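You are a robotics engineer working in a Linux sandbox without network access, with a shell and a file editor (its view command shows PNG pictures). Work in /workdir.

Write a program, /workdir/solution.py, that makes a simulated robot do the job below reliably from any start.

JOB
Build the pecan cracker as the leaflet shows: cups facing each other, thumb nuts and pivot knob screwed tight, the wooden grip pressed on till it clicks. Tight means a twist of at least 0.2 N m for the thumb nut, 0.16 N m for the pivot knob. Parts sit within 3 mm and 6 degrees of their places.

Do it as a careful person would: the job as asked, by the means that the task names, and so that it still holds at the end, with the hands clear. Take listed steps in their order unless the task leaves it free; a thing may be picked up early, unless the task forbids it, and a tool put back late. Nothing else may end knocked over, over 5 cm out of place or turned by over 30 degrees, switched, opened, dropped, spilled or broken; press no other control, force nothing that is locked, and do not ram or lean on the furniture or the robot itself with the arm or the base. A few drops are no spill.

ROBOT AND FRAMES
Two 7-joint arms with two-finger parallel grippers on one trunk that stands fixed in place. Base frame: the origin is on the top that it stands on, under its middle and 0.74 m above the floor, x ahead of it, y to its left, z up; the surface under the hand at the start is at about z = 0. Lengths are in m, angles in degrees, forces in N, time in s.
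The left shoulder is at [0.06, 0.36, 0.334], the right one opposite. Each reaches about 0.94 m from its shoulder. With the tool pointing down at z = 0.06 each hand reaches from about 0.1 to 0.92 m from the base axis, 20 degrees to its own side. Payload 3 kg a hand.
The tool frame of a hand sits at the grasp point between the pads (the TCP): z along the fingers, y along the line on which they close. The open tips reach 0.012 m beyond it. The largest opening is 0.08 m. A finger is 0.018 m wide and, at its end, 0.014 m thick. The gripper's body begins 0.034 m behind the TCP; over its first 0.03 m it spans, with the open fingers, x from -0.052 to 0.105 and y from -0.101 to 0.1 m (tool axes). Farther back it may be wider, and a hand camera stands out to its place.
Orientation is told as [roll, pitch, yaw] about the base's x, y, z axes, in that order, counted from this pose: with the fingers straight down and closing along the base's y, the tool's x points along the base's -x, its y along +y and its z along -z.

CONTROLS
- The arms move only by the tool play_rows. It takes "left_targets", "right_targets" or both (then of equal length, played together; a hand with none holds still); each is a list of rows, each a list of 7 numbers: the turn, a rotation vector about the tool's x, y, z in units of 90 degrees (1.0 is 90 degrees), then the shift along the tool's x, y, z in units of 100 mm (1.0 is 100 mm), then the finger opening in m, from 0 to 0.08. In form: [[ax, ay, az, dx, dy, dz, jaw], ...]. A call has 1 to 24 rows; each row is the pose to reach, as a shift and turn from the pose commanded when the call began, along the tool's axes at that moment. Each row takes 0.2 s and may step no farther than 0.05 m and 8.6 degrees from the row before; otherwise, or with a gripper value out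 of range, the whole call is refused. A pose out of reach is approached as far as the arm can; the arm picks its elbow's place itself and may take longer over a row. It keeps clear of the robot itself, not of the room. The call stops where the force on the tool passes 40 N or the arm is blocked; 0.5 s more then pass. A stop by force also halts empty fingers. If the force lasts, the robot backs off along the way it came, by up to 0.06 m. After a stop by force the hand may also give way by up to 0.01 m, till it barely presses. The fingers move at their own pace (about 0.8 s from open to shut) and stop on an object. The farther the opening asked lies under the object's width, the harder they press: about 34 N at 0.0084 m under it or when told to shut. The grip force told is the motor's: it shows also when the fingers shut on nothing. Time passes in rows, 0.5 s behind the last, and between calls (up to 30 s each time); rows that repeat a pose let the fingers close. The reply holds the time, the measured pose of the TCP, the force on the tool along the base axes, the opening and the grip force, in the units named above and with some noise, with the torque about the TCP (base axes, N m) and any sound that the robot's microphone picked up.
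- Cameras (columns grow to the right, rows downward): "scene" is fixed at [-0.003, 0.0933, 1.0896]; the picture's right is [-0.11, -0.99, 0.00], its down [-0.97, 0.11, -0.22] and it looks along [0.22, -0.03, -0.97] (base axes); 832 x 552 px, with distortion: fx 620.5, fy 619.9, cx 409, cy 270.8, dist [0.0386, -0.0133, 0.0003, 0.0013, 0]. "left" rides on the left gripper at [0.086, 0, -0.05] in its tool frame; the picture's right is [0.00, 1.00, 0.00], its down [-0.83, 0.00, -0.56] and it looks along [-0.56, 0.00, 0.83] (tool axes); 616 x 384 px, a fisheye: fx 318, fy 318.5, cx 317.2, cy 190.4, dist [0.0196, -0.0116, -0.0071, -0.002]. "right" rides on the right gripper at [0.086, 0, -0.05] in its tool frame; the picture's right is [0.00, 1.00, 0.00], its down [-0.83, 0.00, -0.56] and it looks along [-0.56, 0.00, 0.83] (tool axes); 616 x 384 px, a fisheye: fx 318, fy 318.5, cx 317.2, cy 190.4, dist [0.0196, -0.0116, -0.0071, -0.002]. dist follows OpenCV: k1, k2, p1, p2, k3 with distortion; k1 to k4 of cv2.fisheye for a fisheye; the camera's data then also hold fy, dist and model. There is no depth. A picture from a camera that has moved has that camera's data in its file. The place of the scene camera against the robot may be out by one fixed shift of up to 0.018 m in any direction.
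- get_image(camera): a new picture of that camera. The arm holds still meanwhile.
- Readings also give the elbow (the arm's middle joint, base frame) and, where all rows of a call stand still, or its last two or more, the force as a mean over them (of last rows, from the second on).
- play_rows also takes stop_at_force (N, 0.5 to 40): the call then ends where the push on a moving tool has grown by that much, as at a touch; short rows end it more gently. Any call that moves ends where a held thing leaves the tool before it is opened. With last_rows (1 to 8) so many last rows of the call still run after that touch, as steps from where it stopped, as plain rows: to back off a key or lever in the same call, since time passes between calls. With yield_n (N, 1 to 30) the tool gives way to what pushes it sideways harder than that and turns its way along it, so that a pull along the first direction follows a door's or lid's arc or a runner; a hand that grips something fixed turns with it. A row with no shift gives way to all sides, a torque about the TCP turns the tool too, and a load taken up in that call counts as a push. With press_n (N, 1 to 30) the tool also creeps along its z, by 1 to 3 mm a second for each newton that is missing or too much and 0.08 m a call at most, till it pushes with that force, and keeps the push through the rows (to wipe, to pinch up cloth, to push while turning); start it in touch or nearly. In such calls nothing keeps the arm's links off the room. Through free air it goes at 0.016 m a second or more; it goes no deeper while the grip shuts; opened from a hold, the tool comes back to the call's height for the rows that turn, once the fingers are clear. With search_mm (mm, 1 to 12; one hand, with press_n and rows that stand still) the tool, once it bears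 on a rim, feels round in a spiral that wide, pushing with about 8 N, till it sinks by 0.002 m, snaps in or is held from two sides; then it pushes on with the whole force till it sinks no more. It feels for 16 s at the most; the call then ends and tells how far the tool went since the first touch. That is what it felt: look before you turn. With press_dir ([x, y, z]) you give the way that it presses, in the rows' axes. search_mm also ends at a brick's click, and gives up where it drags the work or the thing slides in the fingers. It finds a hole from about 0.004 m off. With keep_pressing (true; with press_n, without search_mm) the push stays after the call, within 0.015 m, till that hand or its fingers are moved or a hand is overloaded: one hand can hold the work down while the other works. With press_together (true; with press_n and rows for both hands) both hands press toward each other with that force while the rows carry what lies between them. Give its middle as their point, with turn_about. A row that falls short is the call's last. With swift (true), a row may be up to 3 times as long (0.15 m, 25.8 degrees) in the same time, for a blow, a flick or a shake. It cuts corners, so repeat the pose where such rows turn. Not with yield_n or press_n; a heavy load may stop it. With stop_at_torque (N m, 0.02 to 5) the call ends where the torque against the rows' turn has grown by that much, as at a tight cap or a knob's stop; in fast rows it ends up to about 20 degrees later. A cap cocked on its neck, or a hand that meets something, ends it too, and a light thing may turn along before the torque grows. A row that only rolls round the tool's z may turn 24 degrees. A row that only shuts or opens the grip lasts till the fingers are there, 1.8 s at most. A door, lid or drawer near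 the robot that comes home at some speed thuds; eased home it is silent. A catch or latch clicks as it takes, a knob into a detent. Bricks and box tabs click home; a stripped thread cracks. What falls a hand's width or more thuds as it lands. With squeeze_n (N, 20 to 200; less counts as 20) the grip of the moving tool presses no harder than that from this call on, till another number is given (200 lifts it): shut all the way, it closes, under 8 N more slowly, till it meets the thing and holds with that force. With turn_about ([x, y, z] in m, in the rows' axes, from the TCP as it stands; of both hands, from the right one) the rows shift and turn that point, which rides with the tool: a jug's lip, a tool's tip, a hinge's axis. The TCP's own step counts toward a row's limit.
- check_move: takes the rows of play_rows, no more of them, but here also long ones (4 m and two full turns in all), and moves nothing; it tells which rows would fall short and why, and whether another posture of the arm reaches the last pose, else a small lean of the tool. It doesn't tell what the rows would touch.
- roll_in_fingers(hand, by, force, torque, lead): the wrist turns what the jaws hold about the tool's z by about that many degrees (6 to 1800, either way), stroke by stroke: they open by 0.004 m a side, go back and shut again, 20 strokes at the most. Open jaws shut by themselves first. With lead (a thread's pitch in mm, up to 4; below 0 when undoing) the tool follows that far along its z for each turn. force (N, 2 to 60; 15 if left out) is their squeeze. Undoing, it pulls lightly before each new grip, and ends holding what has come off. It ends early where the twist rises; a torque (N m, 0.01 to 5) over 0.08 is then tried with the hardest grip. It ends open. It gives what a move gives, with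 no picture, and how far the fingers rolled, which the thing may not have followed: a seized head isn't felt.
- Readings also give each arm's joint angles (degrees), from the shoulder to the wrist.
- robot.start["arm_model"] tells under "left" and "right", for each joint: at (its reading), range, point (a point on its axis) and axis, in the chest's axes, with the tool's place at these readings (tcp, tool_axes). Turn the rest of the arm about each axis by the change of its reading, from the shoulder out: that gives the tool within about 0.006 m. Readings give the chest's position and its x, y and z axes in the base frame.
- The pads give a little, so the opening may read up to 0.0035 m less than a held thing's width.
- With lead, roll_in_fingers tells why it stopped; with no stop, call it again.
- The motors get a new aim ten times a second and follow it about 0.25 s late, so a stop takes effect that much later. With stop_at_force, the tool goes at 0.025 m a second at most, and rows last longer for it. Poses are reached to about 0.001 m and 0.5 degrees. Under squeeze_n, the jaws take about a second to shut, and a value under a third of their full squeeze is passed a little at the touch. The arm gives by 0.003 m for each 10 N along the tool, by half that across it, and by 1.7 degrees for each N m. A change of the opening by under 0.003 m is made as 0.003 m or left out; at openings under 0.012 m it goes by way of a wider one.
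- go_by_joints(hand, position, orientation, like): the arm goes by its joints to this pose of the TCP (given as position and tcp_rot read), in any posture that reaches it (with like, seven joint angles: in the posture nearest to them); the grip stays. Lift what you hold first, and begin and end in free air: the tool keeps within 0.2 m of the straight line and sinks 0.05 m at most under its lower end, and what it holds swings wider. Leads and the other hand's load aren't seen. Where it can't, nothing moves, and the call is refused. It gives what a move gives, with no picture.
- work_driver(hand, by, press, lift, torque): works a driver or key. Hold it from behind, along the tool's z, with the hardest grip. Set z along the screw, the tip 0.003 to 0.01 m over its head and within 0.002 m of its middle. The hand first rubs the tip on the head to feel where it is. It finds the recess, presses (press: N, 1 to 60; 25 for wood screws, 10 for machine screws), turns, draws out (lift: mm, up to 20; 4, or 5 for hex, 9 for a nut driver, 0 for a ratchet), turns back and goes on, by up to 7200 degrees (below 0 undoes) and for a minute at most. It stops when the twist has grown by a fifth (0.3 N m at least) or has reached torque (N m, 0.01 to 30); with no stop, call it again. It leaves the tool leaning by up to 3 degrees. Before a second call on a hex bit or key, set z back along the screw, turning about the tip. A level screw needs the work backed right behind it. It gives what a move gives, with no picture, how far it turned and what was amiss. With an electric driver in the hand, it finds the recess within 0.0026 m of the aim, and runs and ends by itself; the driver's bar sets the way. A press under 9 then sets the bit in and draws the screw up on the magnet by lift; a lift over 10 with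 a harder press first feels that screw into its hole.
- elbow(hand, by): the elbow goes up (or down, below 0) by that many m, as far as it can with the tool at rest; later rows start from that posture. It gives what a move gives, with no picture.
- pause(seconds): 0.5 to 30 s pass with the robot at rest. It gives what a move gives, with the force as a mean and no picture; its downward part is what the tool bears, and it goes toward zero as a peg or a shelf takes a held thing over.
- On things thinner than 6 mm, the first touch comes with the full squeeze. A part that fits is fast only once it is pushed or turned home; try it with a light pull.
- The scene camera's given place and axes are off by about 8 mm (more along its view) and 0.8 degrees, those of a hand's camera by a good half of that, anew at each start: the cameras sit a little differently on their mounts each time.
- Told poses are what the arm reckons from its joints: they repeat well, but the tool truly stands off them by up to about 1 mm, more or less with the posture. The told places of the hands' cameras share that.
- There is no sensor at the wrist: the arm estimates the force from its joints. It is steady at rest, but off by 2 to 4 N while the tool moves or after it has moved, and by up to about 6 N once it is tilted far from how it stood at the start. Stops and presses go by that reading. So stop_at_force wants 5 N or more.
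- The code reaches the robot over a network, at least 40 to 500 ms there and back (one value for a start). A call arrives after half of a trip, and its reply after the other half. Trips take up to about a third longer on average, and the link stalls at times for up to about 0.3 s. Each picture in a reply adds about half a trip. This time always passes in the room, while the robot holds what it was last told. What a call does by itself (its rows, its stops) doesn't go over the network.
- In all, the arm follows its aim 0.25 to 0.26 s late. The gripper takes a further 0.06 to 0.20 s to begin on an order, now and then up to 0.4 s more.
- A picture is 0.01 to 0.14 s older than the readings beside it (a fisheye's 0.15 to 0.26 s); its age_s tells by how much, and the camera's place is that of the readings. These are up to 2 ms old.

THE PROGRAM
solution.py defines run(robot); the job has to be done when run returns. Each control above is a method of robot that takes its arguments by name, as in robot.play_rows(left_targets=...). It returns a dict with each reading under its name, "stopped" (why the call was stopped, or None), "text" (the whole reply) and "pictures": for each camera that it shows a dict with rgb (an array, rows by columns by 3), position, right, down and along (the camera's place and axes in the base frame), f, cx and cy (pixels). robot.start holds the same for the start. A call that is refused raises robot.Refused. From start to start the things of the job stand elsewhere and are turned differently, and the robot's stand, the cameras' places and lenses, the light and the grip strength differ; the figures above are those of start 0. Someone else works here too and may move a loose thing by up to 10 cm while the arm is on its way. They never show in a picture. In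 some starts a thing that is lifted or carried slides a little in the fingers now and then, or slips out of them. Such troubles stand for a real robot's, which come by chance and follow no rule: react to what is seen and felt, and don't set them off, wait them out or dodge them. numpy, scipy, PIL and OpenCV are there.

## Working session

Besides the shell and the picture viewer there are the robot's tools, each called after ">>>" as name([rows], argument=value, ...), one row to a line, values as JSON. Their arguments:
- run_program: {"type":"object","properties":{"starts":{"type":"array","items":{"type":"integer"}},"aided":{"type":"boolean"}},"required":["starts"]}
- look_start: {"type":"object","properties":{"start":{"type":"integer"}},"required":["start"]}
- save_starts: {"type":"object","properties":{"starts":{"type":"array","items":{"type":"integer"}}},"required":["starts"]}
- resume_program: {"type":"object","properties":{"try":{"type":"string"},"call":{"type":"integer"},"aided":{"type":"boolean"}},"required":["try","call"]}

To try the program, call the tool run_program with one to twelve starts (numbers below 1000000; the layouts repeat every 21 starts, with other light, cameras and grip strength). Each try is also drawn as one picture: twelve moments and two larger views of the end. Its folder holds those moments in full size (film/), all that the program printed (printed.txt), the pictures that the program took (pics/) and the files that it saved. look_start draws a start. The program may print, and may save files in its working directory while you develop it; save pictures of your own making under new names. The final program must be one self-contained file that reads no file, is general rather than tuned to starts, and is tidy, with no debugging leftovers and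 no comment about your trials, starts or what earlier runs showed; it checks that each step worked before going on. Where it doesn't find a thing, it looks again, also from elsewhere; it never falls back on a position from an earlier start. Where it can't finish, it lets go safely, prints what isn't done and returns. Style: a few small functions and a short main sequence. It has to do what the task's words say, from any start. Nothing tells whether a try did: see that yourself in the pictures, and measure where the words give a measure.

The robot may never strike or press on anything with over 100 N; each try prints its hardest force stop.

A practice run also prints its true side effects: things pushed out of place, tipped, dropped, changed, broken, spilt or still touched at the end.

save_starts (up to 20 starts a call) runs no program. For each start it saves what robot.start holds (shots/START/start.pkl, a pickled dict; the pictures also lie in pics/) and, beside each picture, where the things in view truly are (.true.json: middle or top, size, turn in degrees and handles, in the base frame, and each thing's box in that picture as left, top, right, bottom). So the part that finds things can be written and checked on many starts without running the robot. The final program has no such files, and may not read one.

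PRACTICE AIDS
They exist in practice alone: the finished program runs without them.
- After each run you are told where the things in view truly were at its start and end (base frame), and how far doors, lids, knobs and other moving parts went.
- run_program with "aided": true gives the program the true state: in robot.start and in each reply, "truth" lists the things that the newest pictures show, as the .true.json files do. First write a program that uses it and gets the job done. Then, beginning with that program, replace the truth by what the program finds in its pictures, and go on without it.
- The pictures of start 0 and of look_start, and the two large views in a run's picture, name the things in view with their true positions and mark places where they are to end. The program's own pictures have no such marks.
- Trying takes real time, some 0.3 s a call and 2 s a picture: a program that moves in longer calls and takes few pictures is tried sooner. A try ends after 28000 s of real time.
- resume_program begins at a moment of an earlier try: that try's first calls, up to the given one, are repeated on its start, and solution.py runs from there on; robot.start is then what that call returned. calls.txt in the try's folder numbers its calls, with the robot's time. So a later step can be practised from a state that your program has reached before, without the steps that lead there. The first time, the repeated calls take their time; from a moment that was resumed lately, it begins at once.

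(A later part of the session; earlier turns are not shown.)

```bash
cd /workdir && wc -l src/*.py && cat src/a_geometry.py src/b_parts.py
```

```text
  187 src/a_geometry.py
  123 src/b_parts.py
  266 src/c_vision.py
  222 src/d_arms.py
  199 src/e_room.py
  177 src/f_find.py
  145 src/g_handle.py
  185 src/h_pick.py
  166 src/i_fit.py
   68 src/j_main.py
 1738 total
"""Builds the pecan cracker.

The hand cameras are calibrated on the cracker's base, and the parts are found by fitting their solid models to
the pictures. Each part is then fetched by whichever arm reaches it, fitted in the leaflet's order and checked.
Models are written in mm; poses are 4 x 4 matrices in m.
"""
import copy
import itertools
from dataclasses import dataclass, field, replace

import cv2
import numpy as np
from scipy.spatial.distance import cdist
from scipy.spatial.transform import Rotation

MM = 1e-3
inv, norm = np.linalg.inv, np.linalg.norm


class Trouble(Exception):
    """A step did not work out; it may be tried again."""


# ---------------------------------------------------------------- geometry

def pose(point=(0, 0, 0), axes=np.eye(3)):
    T = np.eye(4)
    T[:3, :3], T[:3, 3] = axes, point
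    return T


def shift(x=0, y=0, z=0):
    return pose(np.array([x, y, z]) * MM)


def turn(axes, degrees):
    return pose(axes=Rotation.from_euler(axes, degrees, degrees=True).as_matrix())


def nudge(v):
    """The pose of a small shift (m) and rotation vector (rad)."""
    return pose(v[:3], Rotation.from_rotvec(v[3:6]).as_matrix())


def apply(T, points):
    return np.asarray(points) @ T[:3, :3].T + T[:3, 3]


def unit(v):
    return v / (norm(v, axis=-1, keepdims=True) + 1e-12)


def angle(T):
    return np.degrees(Rotation.from_matrix(T[:3, :3]).magnitude())


def between(a, b):
    """The angle between unit vectors."""
    return np.degrees(np.arccos(np.clip((a * b).sum(-1), -1, 1)))


def heading(T):
    return np.degrees(np.arctan2(T[1, 0] - T[0, 1], T[0, 0] + T[1, 1]))


UP = np.array([0, 0, 1.0])
DOWN = turn('y', 180)


def hand_pose(point, yaw=0, tilt=0):
    """A tool pose with the fingers down; a positive tilt leans the hand away from its camera."""
    return pose(point) @ turn('z', yaw) @ turn('y', tilt) @ DOWN


def circle(x, y, d):
    a = np.radians(np.arange(0, 360, 15))
    return np.c_[x + d / 2 * np.cos(a), y + d / 2 * np.sin(a)]


def rectangle(x, y, w, h, r=0):
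    corners = np.array([(1, 1), (-1, 1), (-1, -1), (1, -1)])[:, None] * (w / 2 - r, h / 2 - r)
    a = np.radians(np.arange(4)[:, None] * 90 + np.linspace(0, 90, 5 if r else 1))
    return (corners + r * np.stack([np.cos(a), np.sin(a)], -1)).reshape(-1, 2) + (x, y)


def level(outline, z):
    return np.c_[outline, np.full(len(outline), z)] * MM


def box(x, y, w, h, z0, z1, r=0):
    """A solid is a stack of rings of corner points."""
    return np.stack([level(rectangle(x, y, w, h, r), z) for z in (z0, z1)])


def lathe(x, y, *profile):
    return np.stack([level(circle(x, y, d), z) for z, d in profile])


def rod(x, y, d, z0, z1):
    return lathe(x, y, (z0, d), (z1, d))


def pin(x, y, d, z0, z1, chamfer, tip):
    return lathe(x, y, (z0, d), (z1 - chamfer, d), (z1, tip))


def face_normals(solid):
    """Outward normals by band and side, with the end faces as the first and the last band."""
    sides = unit(np.cross(np.roll(solid[:-1], -1, 1) - solid[:-1], solid[1:] - solid[:-1]))
    ends = [unit(np.cross(ring - ring[0], np.roll(ring, -1, 0) - ring[0]).sum(0)) for ring in solid[[0, -1]]]
    return np.concatenate([-ends[0] + 0 * sides[:1], sides, ends[1] + 0 * sides[:1]])


class Model:
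    """Convex solids and the rims of their holes, with points sampled along all edges."""

    def __init__(self, solids, rims=(), spacing=2 * MM):
        self.solids, self.planes = solids, []
        self.corners = np.vstack([solid.reshape(-1, 3) for solid in solids])
        edges = []
        for number, solid in enumerate(solids):
            n = face_normals(solid)
            normals = np.vstack([n[0, :1], n[1:-1].reshape(-1, 3), n[-1, :1]])
            self.planes.append((normals, (solid.reshape(-1, 3) @ normals.T).max(0)))
            edges += [(solid, np.roll(solid, -1, 1), n[:-1], n[1:], number),
                      (solid[:-1], solid[1:], np.roll(n[1:-1], 1, 1), n[1:-1], number)]
        for rim, normal in rims:
            n = 0 * rim + normal
            edges.append((rim, np.roll(rim, -1, 0), n, n, -1))
        a, b, n1, n2 = (np.concatenate([e[k].reshape(-1, 3) for e in edges]) for k in range(4))
        owner = np.concatenate([np.full(e[0].size // 3, e[4]) for e in edges])
        length = norm(b - a, axis=1)
        count = np.maximum(1, np.round(length / spacing)).astype(int)
        i = np.repeat(np.arange(len(a)), count)
        along = np.concatenate([(np.arange(k) + 0.5) / k for k in count])
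        self.points, self.tangents = a[i] + (b - a)[i] * along[:, None], unit(b - a)[i]
        self.n1, self.n2, self.owner, self.length = n1[i], n2[i], owner[i], (length / count)[i]
        self.sharp = ((self.n1 * self.n2).sum(1) < 0.6) | (self.owner < 0)
        self.middle = (self.points.min(0) + self.points.max(0)) / 2
        # Edges on which a solid stands are blurred by shadows and mirror images, so they count less.
        outward = unit(self.n1 + self.n2)
        foot = (np.minimum(self.n1[:, 2], self.n2[:, 2]) < -0.99) & (self.owner >= 0)
        self.trust = np.where(foot, 0.2, 1)
        self.probes = self.points + 0.3 * MM * outward * np.where(foot[:, None], (1, 1, -1), 1)

    def resting(self, down):
        """Its pose on the table's origin with this direction of its own pointing down."""
        x = unit(np.cross(np.eye(3)[abs(down).argmin()], down))
        T = pose(axes=np.array([x, np.cross(x, down), -down]))
        return pose((*-apply(T, self.middle)[:2], (self.corners @ down).max())) @ T

    def contains(self, points):
        return np.any([(points @ normals.T < offsets).all(1) for normals, offsets in self.planes], 0)

    def hides(self, points, eye, owner=-1):
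        """Which of the points lie in a solid, or behind one as seen from the eye."""
        hidden = np.zeros(len(points), bool)
        for number, (normals, offsets) in enumerate(self.planes):
            here, there = points @ normals.T - offsets, eye @ normals.T - offsets
            t = here / (here - there + 1e-12)
            enter = np.where(here > 0, np.where(there < 0, t, 2), 0).max(1)
            leave = np.where((here <= 0) & (there > 0), t, 1).min(1)
            hidden |= (enter < leave) & (owner != number)
        return hidden

    def visible(self, eye):
        """The indices of the points on outlines and sharp edges that the eye sees."""
        front1, front2 = (((eye - self.points) * n).sum(1) > 0 for n in (self.n1, self.n2))
        i = np.flatnonzero((front1 != front2) | (front1 & self.sharp))
        return i[~self.hides(self.probes[i], eye, self.owner[i])]


def skin(solids, spacing):
    """Points spread over the solids' surfaces."""
    quads = []
    for solid in solids:
        closed = np.concatenate([0 * solid[:1] + solid[0].mean(0), solid, 0 * solid[:1] + solid[-1].mean(0)])
        turned = np.roll(closed, -1, 1)
        quads += list(np.stack([closed[:-1], turned[:-1], closed[1:], turned[1:]], 2).reshape(-1, 4, 3))
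    points = []
    for a, b, c, d in quads:
        u, v = (np.linspace(0, 1, 2 + int(max(norm(e), norm(f)) / spacing))
                for e, f in ((b - a, d - c), (c - a, d - b)))
        u, v = u[:, None, None], v[None, :, None]
        points.append(((a + (b - a) * u) * (1 - v) + (c + (d - c) * u) * v).reshape(-1, 3))
    points = np.vstack(points)
    return points[np.unique(np.round(points / (0.7 * spacing)), axis=0, return_index=True)[1]]
# ---------------------------------------------------------------- the kit

ONE_WAY = [np.eye(4)]
TWO_WAYS = [turn('z', a) for a in (0, 180)]
ANY_WAY = [turn('z', a) for a in range(0, 360, 15)]


@dataclass(eq=False)
class Thing:
    name: str
    model: Model
    colour: str                     # of its first solids, one word each
    turns: list                     # the turns about its z that leave it alike
    seat: np.ndarray = None         # its place on the base
    entry: float = 0                # how far over its seat it meets its guide, mm
    pinch: tuple = None             # x, y, z of the finger tips as it lies, when it is taken to be fitted, mm
    yaws: tuple = (0,)              # the hand's yaws that suit the pinch
    width: float = 0                # between the jaws, mm
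    short: float = 1.5              # how far over its seat it may stop when it is put on, mm
    pitch: float = 0                # of its thread, mm
    clicks: bool = False            # whether it is pressed on
    guide: str = None               # the part that it goes on, where that has play
    needs: tuple = ()               # the parts that have to stand right for it
    lying: np.ndarray = field(default_factory=lambda: np.eye(4))    # how it has to lie to be taken and fitted
    pose: np.ndarray = None
    fitted: bool = False

    def lies_on_side(self):
        return self.lying[2, 2] < 0.9

    def middle(self):
        return apply(self.pose, self.model.middle)

    def down(self):
        return -self.pose[2, :3]

    def righted(self, down):
        """The nearest direction of its own that points down when it lies as it should."""
        return unit(down * (1, 1, 0)) if self.lies_on_side() else 0 * down - UP

    def lean(self, down):
        return between(down, self.righted(down))

    def rests(self):
        """How it may lie after a fall: on each of its sides that differ, the right one first."""
        downs = [-UP, UP, (1, 0, 0), (0, 1, 0), (-1, 0, 0), (0, -1, 0)][:{1: 6, 2: 4}.get(len(self.turns), 3)]
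        return [self.lying] + [self.model.resting(down) for down in np.array(downs) if self.lean(down) > 1]

    def error(self, T, target):
        """How far one pose is from another, in mm and degrees, leaving out turns that make no difference."""
        off = inv(target) @ T
        distance = norm(apply(off, self.model.middle) - self.model.middle) / MM
        if self.turns is ANY_WAY:
            return distance, between(off[2, :3], UP)
        return distance, min(angle(off @ other) for other in self.turns)

    def is_near(self, T, target, mm, degrees):
        return all(np.less(self.error(T, target), (mm, degrees)))


def holes(height, d, *places):
    return [(level(circle(x, y, d), z), normal) for x, y in places for z, normal in ((0, -UP), (height, UP))]


def ring(d, height, hole, boss=0):
    return Model([rod(0, 0, d, boss, height)] + [rod(0, 0, 12, 0, boss)] * (boss > 0), holes(height, hole, (0, 0)))


def cup(x0, x1, z):
    return apply(shift(z=z) @ turn('y', 90), rod(0, 0, 17.7, x0, x1))


def base_model():
    solids = [box(0, 0, 300, 160, 0, 19), box(0, 0, 279.6, 139.7, 19, 27), box(18.3, 0, 52.5, 19, 27, 38.6),
              pin(-104.1, 0, 6, 27, 68.5, 1.9, 4.1), rod(110, 42, 12, 27, 57), pin(110, 42, 7.6, 57, 66.8, 1.9, 6),
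              box(110, -60, 38.8, 11.7, 27, 47)]
    for s in (-1, 1):
        solids += [box(12.9, s * 24.75, 29.6, 30.1, 27, 57.3), pin(12.9, s * 28, 6, 57.3, 76, 1.9, 4.1),
                   box(-106.2, s * 23.25, 35.2, 4.5, 27, 31.6), box(-54.1, s * 48.6, 35.4, 4.6, 27, 31.6),
                   box(-81.6, s * 37, 2.3, 11.4, 27, 31.6), box(-26.6, s * 37, 2.3, 11.4, 27, 31.6),
                   box(110 + s * 22.1, -60, 5.4, 11.7, 27, 54.8)]
    return Model(solids, spacing=3 * MM)


def leaflet_model():
    sheet = apply(shift(y=-96) @ turn('x', 55), box(0, 161, 420, 322, -2, 0))
    return Model([sheet], spacing=8 * MM)


def kit():
    """The parts in the leaflet's order."""
    bead = np.stack([level(rectangle(0, 0, 47.5 + 2.6 * np.cos(a), 87.5 + 2.6 * np.cos(a), 4.5), 10 + 1.3 * np.sin(a))
                     for a in np.radians((-60, -20, 20, 60, 90))])
    pan = Model([bead, box(0, 0, 48.4, 88.2, 0, 9, 4)], [(level(rectangle(0, 0, 45.5, 85.5, 2.6), 11.3), UP)])
    anvil = Model([box(0, 0, 40, 40, 0, 32, 3.2), cup(20, 30, 20.6)], holes(32, 7.9, (0, 0)))
    ram = Model([box(0, 0, 89, 17.7, 0, 18), cup(-54.7, -44.5, 9), pin(34.8, 0, 8, 18, 34.2, 3.2, 3.9)])
    keeper = Model([box(0, 0, 30, 80, 0, 8, 3)], holes(8, 7.8, (0, -28), (0, 28)))
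    lever = Model([box(0, -86, 15.7, 148, 0, 10), rod(0, 0, 32, 0, 10)]
                  + [pin(0, y, 8, 10, 26, 3.3, 3.8) for y in (-42, -150)], holes(10, 12.8, (0, 0)))
    link = Model([box(0, 0, 75, 20, 0, 8, 5)], holes(8, 9.5, (-27.5, 0), (27.5, 0)))
    grip = Model([lathe(0, 0, (8, 17.6), (15, 23.2), (22, 28), (32.3, 27.6), (39, 18)), rod(0, 0, 17.8, 0, 14)],
                 holes(0, 9, (0, 0))[:1])
    guard = Model([box(0, 0, 41, 81, 40.5, 42.5), rod(0, 0, 13.7, 42.5, 56.7)]
                  + [box(0, y, 41, 2, 0, 40.5) for y in (-39.5, 39.5)])
    nuts = [Thing('thumb nut', ring(25.6, 14, 6.4, 4), 'brass', ANY_WAY, seat, entry, (0, 0, 3), (0,), 26, entry - 0.7, 1)
            for seat, entry in ((shift(-104.1, 0, 59), 9.5), (shift(12.9, 28, 65.7), 10.3),
                                (shift(12.9, -28, 65.7), 10.3))]
    return [
        Thing('shell pan', pan, 'steel', TWO_WAYS, shift(-54.1, 0, 27), 5, (0, 18, 6.5), (90,), 50),
        Thing('anvil', anvil, 'red brass', ONE_WAY, shift(-104.1, 0, 27), 41.5, (0, 0, 14), (0, 180), 40),
        Thing('ram', ram, 'steel brass', ONE_WAY, shift(20.2, 0, 38.6), 19, (20, 0, 4), (0, 180), 18),
        Thing('keeper plate', keeper, 'black', TWO_WAYS, shift(12.9, 0, 57.7), 19, (0, 0, 2), (90,), 30),
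        *nuts,
        Thing('spacer', ring(28, 20, 12.9), 'white', ANY_WAY, shift(110, 42, 27), 40, (0, 0, 9), (0,), 28),
        Thing('lever', lever, 'red', ONE_WAY, shift(110, 42, 47), 20, (0, -66, 2), (90, -90), 16),
        Thing('pivot knob', ring(33.6, 15, 8.5, 4), 'black', ANY_WAY, shift(110, 42, 57), 9.8, (0, 0, 3), (0,), 34,
              9.1, 1.25),
        Thing('toggle link', link, 'steel', TWO_WAYS, shift(82.5, 0, 57), 16, (0, 0, 2), (0,), 20,
              needs=('ram', 'lever')),
        Thing('grip', grip, 'brown', ANY_WAY, shift(110, -108, 57), 18, (4, 0, 3), (0,), 28, 10, clicks=True,
              guide='lever', needs=('lever',), lying=shift(z=14) @ turn('y', 90) @ shift(z=-20)),
        Thing('shell guard', guard, 'orange', TWO_WAYS, shift(-54.1, 0, 31), 8, (0, 0, 45), (0, 45, 90, 135), 14, 5,
              guide='shell pan', needs=('ram',))]
```

```bash
cd /workdir && cat src/c_vision.py src/d_arms.py
```

```text
# ---------------------------------------------------------------- seeing

COLOURS = {'steel': ((-0.17, 0.27, 0.1), (0.08, 0.11, 0.45)), 'white': ((-0.13, 0.2, 0.3), (0.08, 0.1, 0.4)),
           'black': ((-0.17, 0.3, -0.9), (0.1, 0.14, 0.4)), 'brown': ((0.19, 0.14, -0.75), (0.14, 0.13, 0.45)),
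           'red': ((0.8, 0.21, -0.7), (0.3, 0.2, 0.5)), 'orange': ((0.37, -0.35, -0.1), (0.16, 0.22, 0.5)),
           'brass': ((0.06, -0.7, -0.15), (0.14, 0.28, 0.6)), 'green': ((-0.55, 0.13, -0.4), (0.2, 0.2, 0.7))}
CORNERS = np.array(list(itertools.product((-1, 1), repeat=3)))
CELL = 2 * MM
TABLE = CELL * np.stack(np.meshgrid(np.arange(-60, 392), np.arange(-344, 344)), -1)


def edge_field(image):
    """Per pixel the gradient's doubled angle as a vector, of length near 1 on a clear edge."""
    gx, gy = (cv2.Sobel(image, -1, *order, scale=1 / 8) for order in ((1, 0), (0, 1)))
    xx, yy, xy = (cv2.transform(g, np.ones((1, 3))) for g in (gx * gx, gy * gy, gx * gy))
    return np.dstack([xx - yy, 2 * xy]) / (xx + yy + 30)[..., None]


def doubled(normals):
    return np.c_[normals[:, 0] ** 2 - normals[:, 1] ** 2, 2 * normals[:, 0] * normals[:, 1]]


def sample(image, at):
    if not at.size:
        return np.zeros((*at.shape[:-1], 1))
    flat = at.reshape(len(at), -1, 2).astype(np.float32)
    values = cv2.remap(image, flat, None, cv2.INTER_LINEAR, borderMode=cv2.BORDER_REPLICATE)
    return values.reshape(*at.shape[:-1], -1)


def tones(image):
    """Per pixel how much redder, bluer and brighter it is than the wooden table, on a log scale."""
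    r, g, b = np.log(image + 4).transpose(2, 0, 1)
    tone = np.dstack([r - g, b - g, g])
    wood = (abs(r - g - 0.18) < 0.11) & (abs(b - g + 0.25) < 0.17) & (g > 4)
    return tone - np.median(tone[wood if wood.any() else ~wood], 0)


def likeness(tone, colour):
    middle, spread = np.float32(COLOURS[colour])
    return np.exp(-0.5 * (((tone - middle) / spread) ** 2).sum(-1) ** 2 / 4)


class View:
    """A picture from a hand camera."""

    def __init__(self, picture, arm):
        self.lens, self.arm, self.tool = picture, arm, arm.tool
        axes = np.c_[picture['right'], picture['down'], picture['along']]
        self.told = pose(picture['position'], Rotation.from_matrix(axes).as_matrix())
        self.image = cv2.GaussianBlur(picture['rgb'].astype(np.float32), (0, 0), 0.6)
        self.edges, self.tones = edge_field(self.image), tones(self.image)
        self.load = [(arm.load, arm.tool @ arm.held)] if arm.load else []
        lens = cv2.circle(np.zeros(self.image.shape[:2], np.float32), (int(picture['cx']), int(picture['cy'])),
                          int(picture['f']), 1, -1)
        self.clear = np.pad(lens[4:-4, 4:-4], 4)
        for middle, half in zip(*np.array(hand_boxes(arm.width))[:, -6:]):
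            corners = self.pixels(apply(self.tool, middle + (half + MM) * CORNERS))
            cv2.fillConvexPoly(self.clear, cv2.convexHull(corners.astype(np.int32)), 0)

    @property
    def camera(self):
        return self.told @ self.arm.mount

    def project(self, local):
        """The pixels of points that are given in the camera's frame."""
        lens, r = self.lens, np.hypot(local[..., 0], local[..., 1]) + 1e-9
        t = np.minimum(np.arctan2(r, local[..., 2]), 1.3)
        scale = t * np.polyval([*lens['dist'][::-1], 1], t * t) / r
        return local[..., :2] * scale[..., None] * (lens['f'], lens['fy']) + (lens['cx'], lens['cy'])

    def pixels(self, points):
        return self.project(apply(inv(self.camera), points))

    def shows(self, points, thing=None, others=()):
        """Which of the thing's points are in the picture, with no finger and no other thing before them."""
        free = sample(self.clear, self.pixels(points))[:, 0] > 0.5
        for other, T in self.load + [(other, other.pose) for other in others]:
            if other is not thing and free.any():
                free[free] = ~other.model.hides(apply(inv(T), points[free]), apply(inv(T), self.camera[:3, 3]))
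        return free

    def stencil(self, colour):
        """The same view with nothing but the patches of one colour in it."""
        view = copy.copy(self)
        patches = likeness(cv2.GaussianBlur(self.tones, (0, 0), 1), colour) > 0.2
        view.image = cv2.GaussianBlur(np.dstack([patches] * 3) * np.float32(100), (0, 0), 1)
        view.edges = edge_field(view.image)
        return view


class Outline:
    """The edges of a thing as they should appear in a view; place(x) is its pose in the camera's frame."""

    def __init__(self, view, thing, place, x, others):
        model, C = thing.model, place(x)
        i = model.visible(inv(C)[:3, 3])
        i = i[view.shows(apply(view.camera @ C, model.probes[i]), thing, others)]
        self.view, self.at = view, view.project(apply(C, model.points[i]))
        along = view.project(apply(C, model.points[i] + model.tangents[i] * model.length[i, None])) - self.at
        self.normals = unit(along)[:, ::-1] * (1, -1)
        self.weights = np.minimum(norm(along, axis=1), 6) * model.trust[i]
        self.slopes = np.stack([view.project(apply(place(x + step), model.points[i])) - self.at
                                for step in 1e-6 * np.eye(len(x))], -1) / 1e-6

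    def scores(self, changes, blur=0):
        """How many pixels of edge would be borne out after each of the changes to x."""
        edges = cv2.GaussianBlur(self.view.edges, (0, 0), blur) if blur > 0.5 else self.view.edges
        at = self.at + (changes @ self.slopes.reshape(-1, changes.shape[1]).T).reshape(len(changes), -1, 2)
        return sample(edges, at).reshape(len(changes), -1) @ (doubled(self.normals) * self.weights[:, None]).ravel()

    def offsets(self, reach):
        """How far along their normals the nearest edges in the picture lie, and how clear these are."""
        steps, tangents = np.arange(-reach - 1, reach + 1.1, 0.5), self.normals[:, ::-1] * (1, -1)
        across = self.at[:, None] + self.normals[:, None] * steps[:, None]
        profile = sum(sample(self.view.image, across + k * tangents[:, None]) for k in (-1, 0, 1)) / 3
        rise = norm(profile[:, 2:] - profile[:, :-2], axis=-1)
        before, here, after, steps = rise[:, :-2], rise[:, 1:-1], rise[:, 2:], steps[2:-2]
        merit = ((here >= before) & (here > after)) * np.minimum(here, 25) * np.exp(-(steps / reach) ** 2)
        best = np.arange(len(merit)), merit.argmax(1)
        a, b, c = before[best], here[best], after[best]
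        return (steps[best[1]] + 0.25 * np.clip((a - c) / (a - 2 * b + c - 1e-9), -1, 1),
                np.clip((b - 2.5) / 8, 0, 1) * (merit[best] > 0))


def scatter_search(outlines, spread):
    """The change that fits best among random ones of this spread, narrowed down in rounds."""
    random, best = np.random.default_rng(0), np.zeros((1, len(spread)))
    pixels = np.median(np.concatenate([norm(o.slopes * spread, axis=(1, 2)) for o in outlines]))
    for scale, count in ((1, 2000), (0.3, 40), (0.1, 30)):
        changes = (best[:, None] + scale * spread * random.normal(size=(len(best), count, len(spread))))
        changes = np.vstack([best, *changes])
        scores = sum(o.scores(changes, 0.12 * scale * pixels) for o in outlines)
        best = changes[np.argsort(-scores * (1 - 0.01 * ((changes / spread) ** 2).sum(1)))[:20]]
    return best[0]


def align(thing, views, place, spread, others=(), reaches=(3, 3, 2, 2), search=True):
    """Fits x so that place(view, x) puts the thing's edges on those of the views.

    Returns x, which is taken to be within about the spread, and the share of the edges that are borne out.
    """
    def outlines():
        found = [Outline(view, thing, lambda y: place(view, y), x, others) for view in views]
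        return [o for o in found if len(o.at)]

    x = np.zeros(len(spread))
    seen = outlines()
    if search and seen:
        x = scatter_search(seen, spread)
    for reach in reaches:
        seen = outlines()
        if not seen:
            return x, 0
        J = np.vstack([(o.slopes * o.normals[..., None]).sum(1) for o in seen])
        offsets, clear = np.hstack([o.offsets(reach) for o in seen])
        weights, change = 0.15 * clear * np.concatenate([o.weights for o in seen]), 0 * x
        for softness in (0.6, 0.4, 0.3, 0.25, 0.25):
            w = weights / (1 + ((J @ change - offsets) / (softness * reach)) ** 2) ** 2
            change = np.linalg.solve(J.T @ (J * w[:, None]) + np.diag(spread ** -2), J.T @ (w * offsets) - x / spread ** 2)
        x = x + change
    return x, sum(o.scores(change[None])[0] for o in seen) / (sum(o.weights.sum() for o in seen) + 20)


def spread_of(mm, degrees):
    return np.r_[np.ones(3) * mm * MM, np.radians(np.ones(3) * degrees)] + 1e-7


def fit(thing, T, views, mm, degrees, others=(), frame=None):
    """The thing's pose near T and its support; it may be off by mm along and degrees about the frame's axes."""
    frame = pose(apply(T, thing.model.middle)) if frame is None else frame
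    rest = inv(frame) @ T
    if thing.turns is ANY_WAY:
        degrees = np.multiply(degrees, abs(rest[:3, 2]) < 0.9)
    x, support = align(thing, views, lambda view, x: inv(view.camera) @ frame @ nudge(x) @ rest,
                       spread_of(mm, degrees), others)
    return frame @ nudge(x) @ rest, support


def patch(point, reach):
    """The cells of the table within so many m of a point."""
    (i, j), k = np.clip(np.int32((point[:2] - TABLE[0, 0]) / CELL / 4), 0, (112, 171)), int(reach / CELL / 4)
    return TABLE[4 * max(j - k, 0):4 * (j + k), 4 * max(i - k, 0):4 * (i + k)]


def mosaic(views, cells, z):
    """The edge field and the tones over the cells at height z, as a blend of the views."""
    coarse = cv2.resize(cells, None, fx=0.25, fy=0.25)
    points, total, weights = np.dstack([coarse, np.full(coarse.shape[:2], z)]), 0, 1e-3
    for view in views:
        at = cv2.resize(np.float32(view.pixels(points)), None, fx=4, fy=4)
        weight = cv2.resize(np.float32(unit(points - view.camera[:3, 3])[..., 2] ** 6), None, fx=4, fy=4)
        weight = sample(view.clear, at) * weight[..., None]
        total = total + weight * np.dstack([edge_field(sample(view.image, at)), sample(view.tones, at)])
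        weights = weights + weight
    return total / weights


def top_outline(thing, lying):
    """The height of the thing's main outline from above, with its points, directions and outward normals."""
    model = thing.model
    i = model.visible(apply(inv(lying), 10 * UP))
    z = apply(lying, model.points[i])[:, 2]
    height = max(z[z < z.min() + 0.06], key=lambda h: model.length[i][abs(z - h) < 2 * MM].sum())
    i = i[abs(z - height) < 8 * MM]
    flat = [v @ lying[:2, :3].T for v in (model.tangents[i], model.n1[i] + model.n2[i])]
    return height, apply(lying, model.points[i])[:, :2], unit(flat[0]), unit(flat[1])


def proposals(thing, lying, views, count, cells=TABLE):
    """The likeliest poses of a thing that lies so, by its outline and its colour."""
    height, points, tangents, outward = top_outline(thing, lying)
    layers = mosaic(views, cells, height)
    layers = np.dstack([layers[..., :2], likeness(layers[..., 2:], thing.colour.split()[0])])
    middle = (points.min(0) + points.max(0)) / 2
    reach = int(norm(points - middle, axis=1).max() / CELL) + 4
    layers = cv2.GaussianBlur(np.pad(layers, ((reach, reach), (reach, reach), (0, 0))), (0, 0), 0.3 + reach / 60)
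    period = 360 / len(thing.turns) if abs(lying[2, 2]) > 0.9 else 360
    found = []
    for yaw in np.arange(0, period, max(140 / reach, 3)):
        R, template = turn('z', yaw)[:2, :2], np.zeros((2 * reach + 1, 2 * reach + 1, 3), np.float32)
        for offset, values in ((0, np.c_[-doubled(tangents @ R.T), 0 * points[:, 0]]), (-3, UP / 2), (4, -UP / 2)):
            x, y = np.rint((points - middle + offset * MM * outward) @ R.T / CELL).astype(int).T + reach
            np.add.at(template, (y, x), values)
        scores = cv2.matchTemplate(layers, template, cv2.TM_CCORR)
        for _ in range(count):
            _, score, _, (x, y) = cv2.minMaxLoc(scores)
            cv2.circle(scores, (x, y), 8, 0, -1)
            found.append((score, pose((*cells[y, x] - R @ middle, 0)) @ turn('z', yaw) @ lying))
    best = []
    for _, T in sorted(found, key=lambda item: -item[0]):
        if len(best) < count and not any(thing.is_near(T, other, 20, 25) for other in best):
            best.append(T)
    return best


def nearest(views, thing, T, count=3):
    """The views that show the most of a thing at this pose."""
    points = apply(T, thing.model.points[::5])
    merit = [view.shows(points, thing).mean() ** 2 / norm(view.camera[:3, 3] - points.mean(0)) for view in views]
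    return [views[i] for i in np.argsort(merit)[::-1][:count] if merit[i] > 0]


def hue_match(thing, T, views, others=()):
    """How well the colours just inside the thing's edges are its own, from 0 to 1."""
    model, colours = thing.model, thing.colour.split()
    shares = {}
    for view in views:
        i = model.visible(apply(inv(T), view.camera[:3, 3]))
        i = i[view.shows(apply(T, model.probes[i]), thing, others)]
        for solid, colour in enumerate(colours):
            k = i[model.owner[i] == solid]
            if len(k) > 5:
                inside = apply(T, model.points[k] - 2.5 * MM * unit(model.n1[k] + model.n2[k]))
                share = likeness(sample(view.tones, view.pixels(inside)), colour).mean()
                shares[solid] = max(shares.get(solid, 0), min(1, 2.5 * share))
    return np.mean(list(shares.values()) or 0)


def support_of(thing, T, views, others=()):
    """The share of the thing's edges that the views bear out."""
    return align(thing, views, lambda view, x: inv(view.camera) @ nudge(x) @ T, spread_of(0.1, 0), others, (2,), False)[1]


def merit_of(thing, T, views, others=()):
    return support_of(thing, T, views, others) * (0.4 + 0.6 * hue_match(thing, T, views, others))
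# ---------------------------------------------------------------- the arms

WALL = 0.75     # the arms keep this side of the wall behind the table


def hand_boxes(opening):
    """The middles and half sizes of the boxes that make up a hand, in its own frame."""
    w = opening / 2
    spans = [(-20, 20, -103, 103, -60, -34), (-28, 28, -103, 103, -107, -55), (-54, -28, -17, 17, -81, -42),
             (72, 113, -16, 16, -84, -47), (25, 85, -16, 16, -100, -68), (-48, 48, -92, 92, -145, -105)]
    for s in (-1, 1):
        spans += [(-9, 9, s * w, s * (w + 14), -6, 12), (-10, 10, s * w, s * (w + 20), -15, -6),
                  (-10.5, 10.5, s * w, s * (w + 26), -34, -15)]
    spans = np.reshape(spans, (-1, 3, 2)) * MM
    return spans.mean(2), abs(spans[..., 1] - spans[..., 0]) / 2


def gap_to_boxes(tools, boxes, balls):
    """For each tool pose, how far the boxes stay from the balls (x, y, z, radius)."""
    gaps = np.full(len(tools), 0.1)
    for i, tool in enumerate(tools):
        local = (balls[:, :3] - tool[:3, 3]) @ tool[:3, :3]
        near = norm(local - (0, 0, -0.06), axis=1) - balls[:, 3] < 0.2
        if near.any():
            beyond = abs(local[near, None] - boxes[0]) - boxes[1]
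            outside = norm(np.maximum(beyond, 0), axis=2) + np.minimum(beyond.max(2), 0)
            gaps[i] = (outside.min(1) - balls[near, 3]).min()
    return gaps


def lowest(tools, boxes):
    rise = tools[:, 2, :3]
    return tools[:, 2, 3] + (rise @ boxes[0].T - abs(rise) @ boxes[1].T).min(1)


def as_balls(points, radius=0):
    return np.c_[points, np.full(len(points), radius)]


def stand():
    """Balls that cover the arms' feet and the pole between them, with the margin that the robot keeps."""
    groups = [([lathe(0, 0, (0, 100), (50, 100), (90, 80)), box(-25, 0, 190, 50, 88, 112)], 2)]
    for y in (-360, 360):
        foot = np.stack([level(rectangle(19, y, 216, 170, 60), 18), level(rectangle(35, y, 166, 116, 55), 140)])
        groups += [([box(19, y, 226, 190, 0, 18, 45), foot], 30), ([rod(60, y, 116, 100, 400)], 25)]
    pole = as_balls(np.linspace((-0.01, 0, 0.11), (-0.17, 0, 0.9), 50), 0.024)
    return np.vstack([pole] + [as_balls(skin(solids, (8 + mm / 2) * MM), mm * MM) for solids, mm in groups])


class Arm:
    """One arm with its gripper and camera."""

    def __init__(self, robot, side):
        self.robot, self.side, self.sign = robot, side, 1 if side == 'left' else -1
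        model, chest = robot.start['arm_model'][side], np.array(robot.start['chest position'])
        self.zero, self.limits = np.array(model['at']), np.array(model['range']).T
        self.pivots, self.axes = model['point'] + chest, unit(np.array(model['axis']))
        self.home = pose(model['tcp'] + chest, Rotation.from_matrix(np.array(model['tool_axes']).T).as_matrix())
        self.shape = self.link_balls()
        self.mount, self.opening, self.load, self.held, self.snapped = np.eye(4), 80, None, None, False
        rest = hand_pose((0.42, 0.5 * self.sign, 0.42))
        self.rest = self.solve(rest[None], np.array(self.seeds(rest)[:1], float))[0][0]
        self.read(robot.start)

    def link_balls(self):
        """Balls along the links: the joint that carries each, its place and its radius."""
        shoulder, _, upper, elbow, wrist, _, flange = self.pivots
        axes, hub = self.axes, flange + 0.107 * -self.home[:3, 2]
        chains = [(1, shoulder - 0.07 * axes[1], shoulder + 0.07 * axes[1], 0.062), (2, shoulder, upper, 0.065),
                  (3, elbow - 0.06 * axes[3], elbow + 0.06 * axes[3], 0.062), (4, elbow, wrist, 0.07),
                  (4, wrist - 0.075 * axes[5], wrist + 0.075 * axes[5], 0.057),
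                  (5, hub + 0.04 * self.home[:3, 2], hub - 0.04 * self.home[:3, 2], 0.052)]
        return np.array([(joint, *point, radius) for joint, a, b, radius in chains
                         for point in np.linspace(a, b, 2 + int(norm(b - a) / 0.045))])

    def frames(self, q):
        """How each link has moved since the start, for each row of joint angles."""
        T = np.tile(np.eye(4), (len(q), 7, 1, 1))
        turns = np.radians(q - self.zero)[..., None] * self.axes
        T[..., :3, :3] = Rotation.from_rotvec(turns.reshape(-1, 3)).as_matrix().reshape(-1, 7, 3, 3)
        T[..., :3, 3] = self.pivots - (T[..., :3, :3] @ self.pivots[..., None])[..., 0]
        for joint in range(1, 7):
            T[:, joint] = T[:, joint - 1] @ T[:, joint]
        return T

    def tools(self, q):
        return self.frames(q)[:, 6] @ self.home

    def balls(self, q):
        T = self.frames(q)[:, self.shape[:, 0].astype(int)]
        middles = (T[..., :3, :3] @ self.shape[:, 1:4, None])[..., 0] + T[..., :3, 3]
        return np.concatenate([middles, 0 * middles[..., :1] + self.shape[:, 4:]], -1)

    def link_gaps(self, q, obstacles):
        """For each posture, how far the links from the elbow on stay from the obstacles, the room and the shoulder."""
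        tall, joints, gaps = obstacles[obstacles[:, 2] > 0.04], self.shape[:, 0], []
        for balls in self.balls(q):
            others, links = np.vstack([tall, balls[joints == 1] + (0, 0, 0, 0.02)]), balls[joints > 2]
            nearest = np.min([(cdist(links[:, :3], others[:, :3]) - others[:, 3]).min(1), links[:, 2] - 0.04,
                              WALL - links[:, 0]], 0)
            gaps.append((nearest - links[:, 3]).min())
        return np.array(gaps)

    def solve(self, goals, q):
        """Joint angles near q for each goal, and whether they reach it well within the joints' ranges."""
        low, high = self.limits + ((5,), (-5,))
        for step in range(25):
            T = self.frames(q)
            tools = T[:, 6] @ self.home
            twist = Rotation.from_matrix(goals[:, :3, :3] @ tools[:, :3, :3].transpose(0, 2, 1)).as_rotvec()
            error = np.c_[goals[:, :3, 3] - tools[:, :3, 3], 0.3 * twist]
            axes = (T[..., :3, :3] @ self.axes[..., None])[..., 0]
            pivots = (T[..., :3, :3] @ self.pivots[..., None])[..., 0] + T[..., :3, 3]
            J = np.concatenate([np.cross(axes, tools[:, None, :3, 3] - pivots), 0.3 * axes], 2)
            J[:, :6] *= np.where((q[:, :6] <= low[:6]) | (q[:, :6] >= high[:6]), 0.1, 1)[..., None]
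            change = J @ np.linalg.solve(J.transpose(0, 2, 1) @ J + 1e-4 * np.eye(6), error[..., None])
            change = np.degrees(change[..., 0])
            if step == 0:
                change = np.outer(np.degrees((twist * axes[:, 6]).sum(1)), np.arange(7) == 6)
            q = q + change * np.minimum(1, (25 if step else 180) / (abs(change).max(1, keepdims=True) + 1e-9))
            q[:, :6] = np.clip(q[:, :6], low[:6], high[:6])
        q[:, 6] = (q[:, 6] - self.limits[0, 6]) % 360 + self.limits[0, 6]
        return q, (norm(error, axis=1) < 0.5 * MM) & (q[:, 6] > low[6]) & (q[:, 6] < high[6])

    def seeds(self, goal):
        x, y, _ = goal[:3, 3] - 0.2 * goal[:3, 2] - self.pivots[0]
        bearing = np.degrees(np.arctan2(y, x)) * self.axes[0, 2]
        return [(bearing - swing, 25, swing, 120, roll, 60, -45)
                for swing, roll in ((0, 0), (40, 0), (-40, 0), (80, 0), (-80, 0), (0, 90), (0, -90))]

    def strain(self, q):
        """Grows as a posture gets awkward or nears the end of a joint's range."""
        room = np.minimum(q - self.limits[0], self.limits[1] - q)
        return (np.exp(-(room - 5) / 8).sum(-1) + (q[..., 2] / 120) ** 2 + (q[..., 4] / 120) ** 2
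                + np.exp(-(q[..., 3] - 35) / 10))

    def read(self, reply):
        get = lambda name: np.array(reply[f'{self.side}_{name}'])
        self.tool = pose(get('position')) @ turn('xyz', get('tcp_rot')) @ DOWN
        self.q, self.width = get('joint angles'), get('width') / MM
        self.twist = -get('wrist_torque') @ self.tool[:3, 2]
        self.snapped |= 'heard: snap' in reply.get('text', '')
        if self.load and (self.width < 3 or 'left the tool' in (reply['stopped'] or '')):
            T = self.tool @ self.held
            self.load.pose, self.load = pose(-apply(T, self.load.model.corners)[:, 2].min() * UP) @ T, None
            raise Trouble('it slipped out of the fingers')
        return reply

    def call(self, control, **arguments):
        try:
            return self.read(getattr(self.robot, control)(**arguments))
        except self.robot.Refused as refusal:
            raise Trouble(f'{control} was refused: {refusal}') from None

    def rows(self, goal, step):
        """Rows along the straight way to the goal, at most step mm apart."""
        way = inv(self.tool) @ goal
        twist = Rotation.from_matrix(way[:3, :3]).as_rotvec(degrees=True)
        count = np.clip(np.ceil(max(norm(way[:3, 3]) / MM / step, norm(twist) / 7)), 1, 24)
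        return [[*(t * twist / 90).tolist(), *(t * way[:3, 3] * 10).tolist(), self.opening * MM]
                for t in np.arange(1, count + 1) / count]

    def play(self, rows, **options):
        return self.call('play_rows', **{f'{self.side}_targets': rows}, **options)

    def follow(self, rows, **options):
        """Plays the rows, and returns whether they ran in full."""
        reply = self.play(rows, **options)
        return not reply['stopped'] and 'out of reach' not in reply['text']

    def slide(self, goal, step=20, **options):
        return self.follow(self.rows(goal, step), **options)

    def move(self, goal, within=2, step=20, **options):
        """Goes straight to the goal, and corrects until it is within so many mm."""
        for _ in range(4):
            reply = self.play(self.rows(goal, step), **options)
            if reply['stopped']:
                raise Trouble('the hand met something')
            miss = norm(self.tool[:3, 3] - goal[:3, 3]) / MM
            if miss < within or 'out of reach' in reply['text']:
                break
        if miss > 2:
            raise Trouble('the hand does not reach there')

    def jaws(self, opening):
        self.opening = float(np.clip(opening, 0, 80))
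        self.play(self.rows(self.tool, 1))

    def roll(self, degrees, step=23, **options):
        """Turns the hand about its fingers, clockwise if positive."""
        turns = np.linspace(0, degrees, 2 + int(abs(degrees) / step))[1:]
        if not self.follow([[0, 0, a / 90, 0, 0, 0, self.opening * MM] for a in turns], **options):
            raise Trouble('the hand cannot turn')

    def swing(self, q):
        """Goes to the posture by the joints; where that is refused, the tool follows the same path in rows."""
        path = self.tools(np.linspace(self.q, q, 2 + int(abs(q - self.q).max() / 20)))
        orientation = Rotation.from_matrix((path[-1] @ DOWN)[:3, :3]).as_euler('xyz', degrees=True)
        try:
            reply = self.read(self.robot.go_by_joints(hand=self.side, position=path[-1, :3, 3].tolist(),
                                                      orientation=orientation.tolist(), like=q.tolist()))
        except self.robot.Refused:
            for goal in path[1:]:
                self.move(goal)
        else:
            if reply['stopped']:
                raise Trouble('the arm was stopped')

    def gaps(self, q, obstacles):
        """For each posture, how far the arm, the hand and its load stay from the obstacles and the table."""
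        tools = self.tools(q)
        bodies = [(tools, hand_boxes(self.width))]
        if self.load:
            model = self.load.model
            bodies.append((tools @ self.held, (model.middle[None], np.ptp(model.points, 0)[None] / 2)))
        return np.min([self.link_gaps(q, obstacles) + 0.005]
                      + [np.minimum(gap_to_boxes(*body, obstacles), lowest(*body)) for body in bodies], 0)

    def look(self):
        self.call('pause', seconds=0.5)
        return View(self.robot.get_image(camera=self.side)['pictures'][self.side], self)
```

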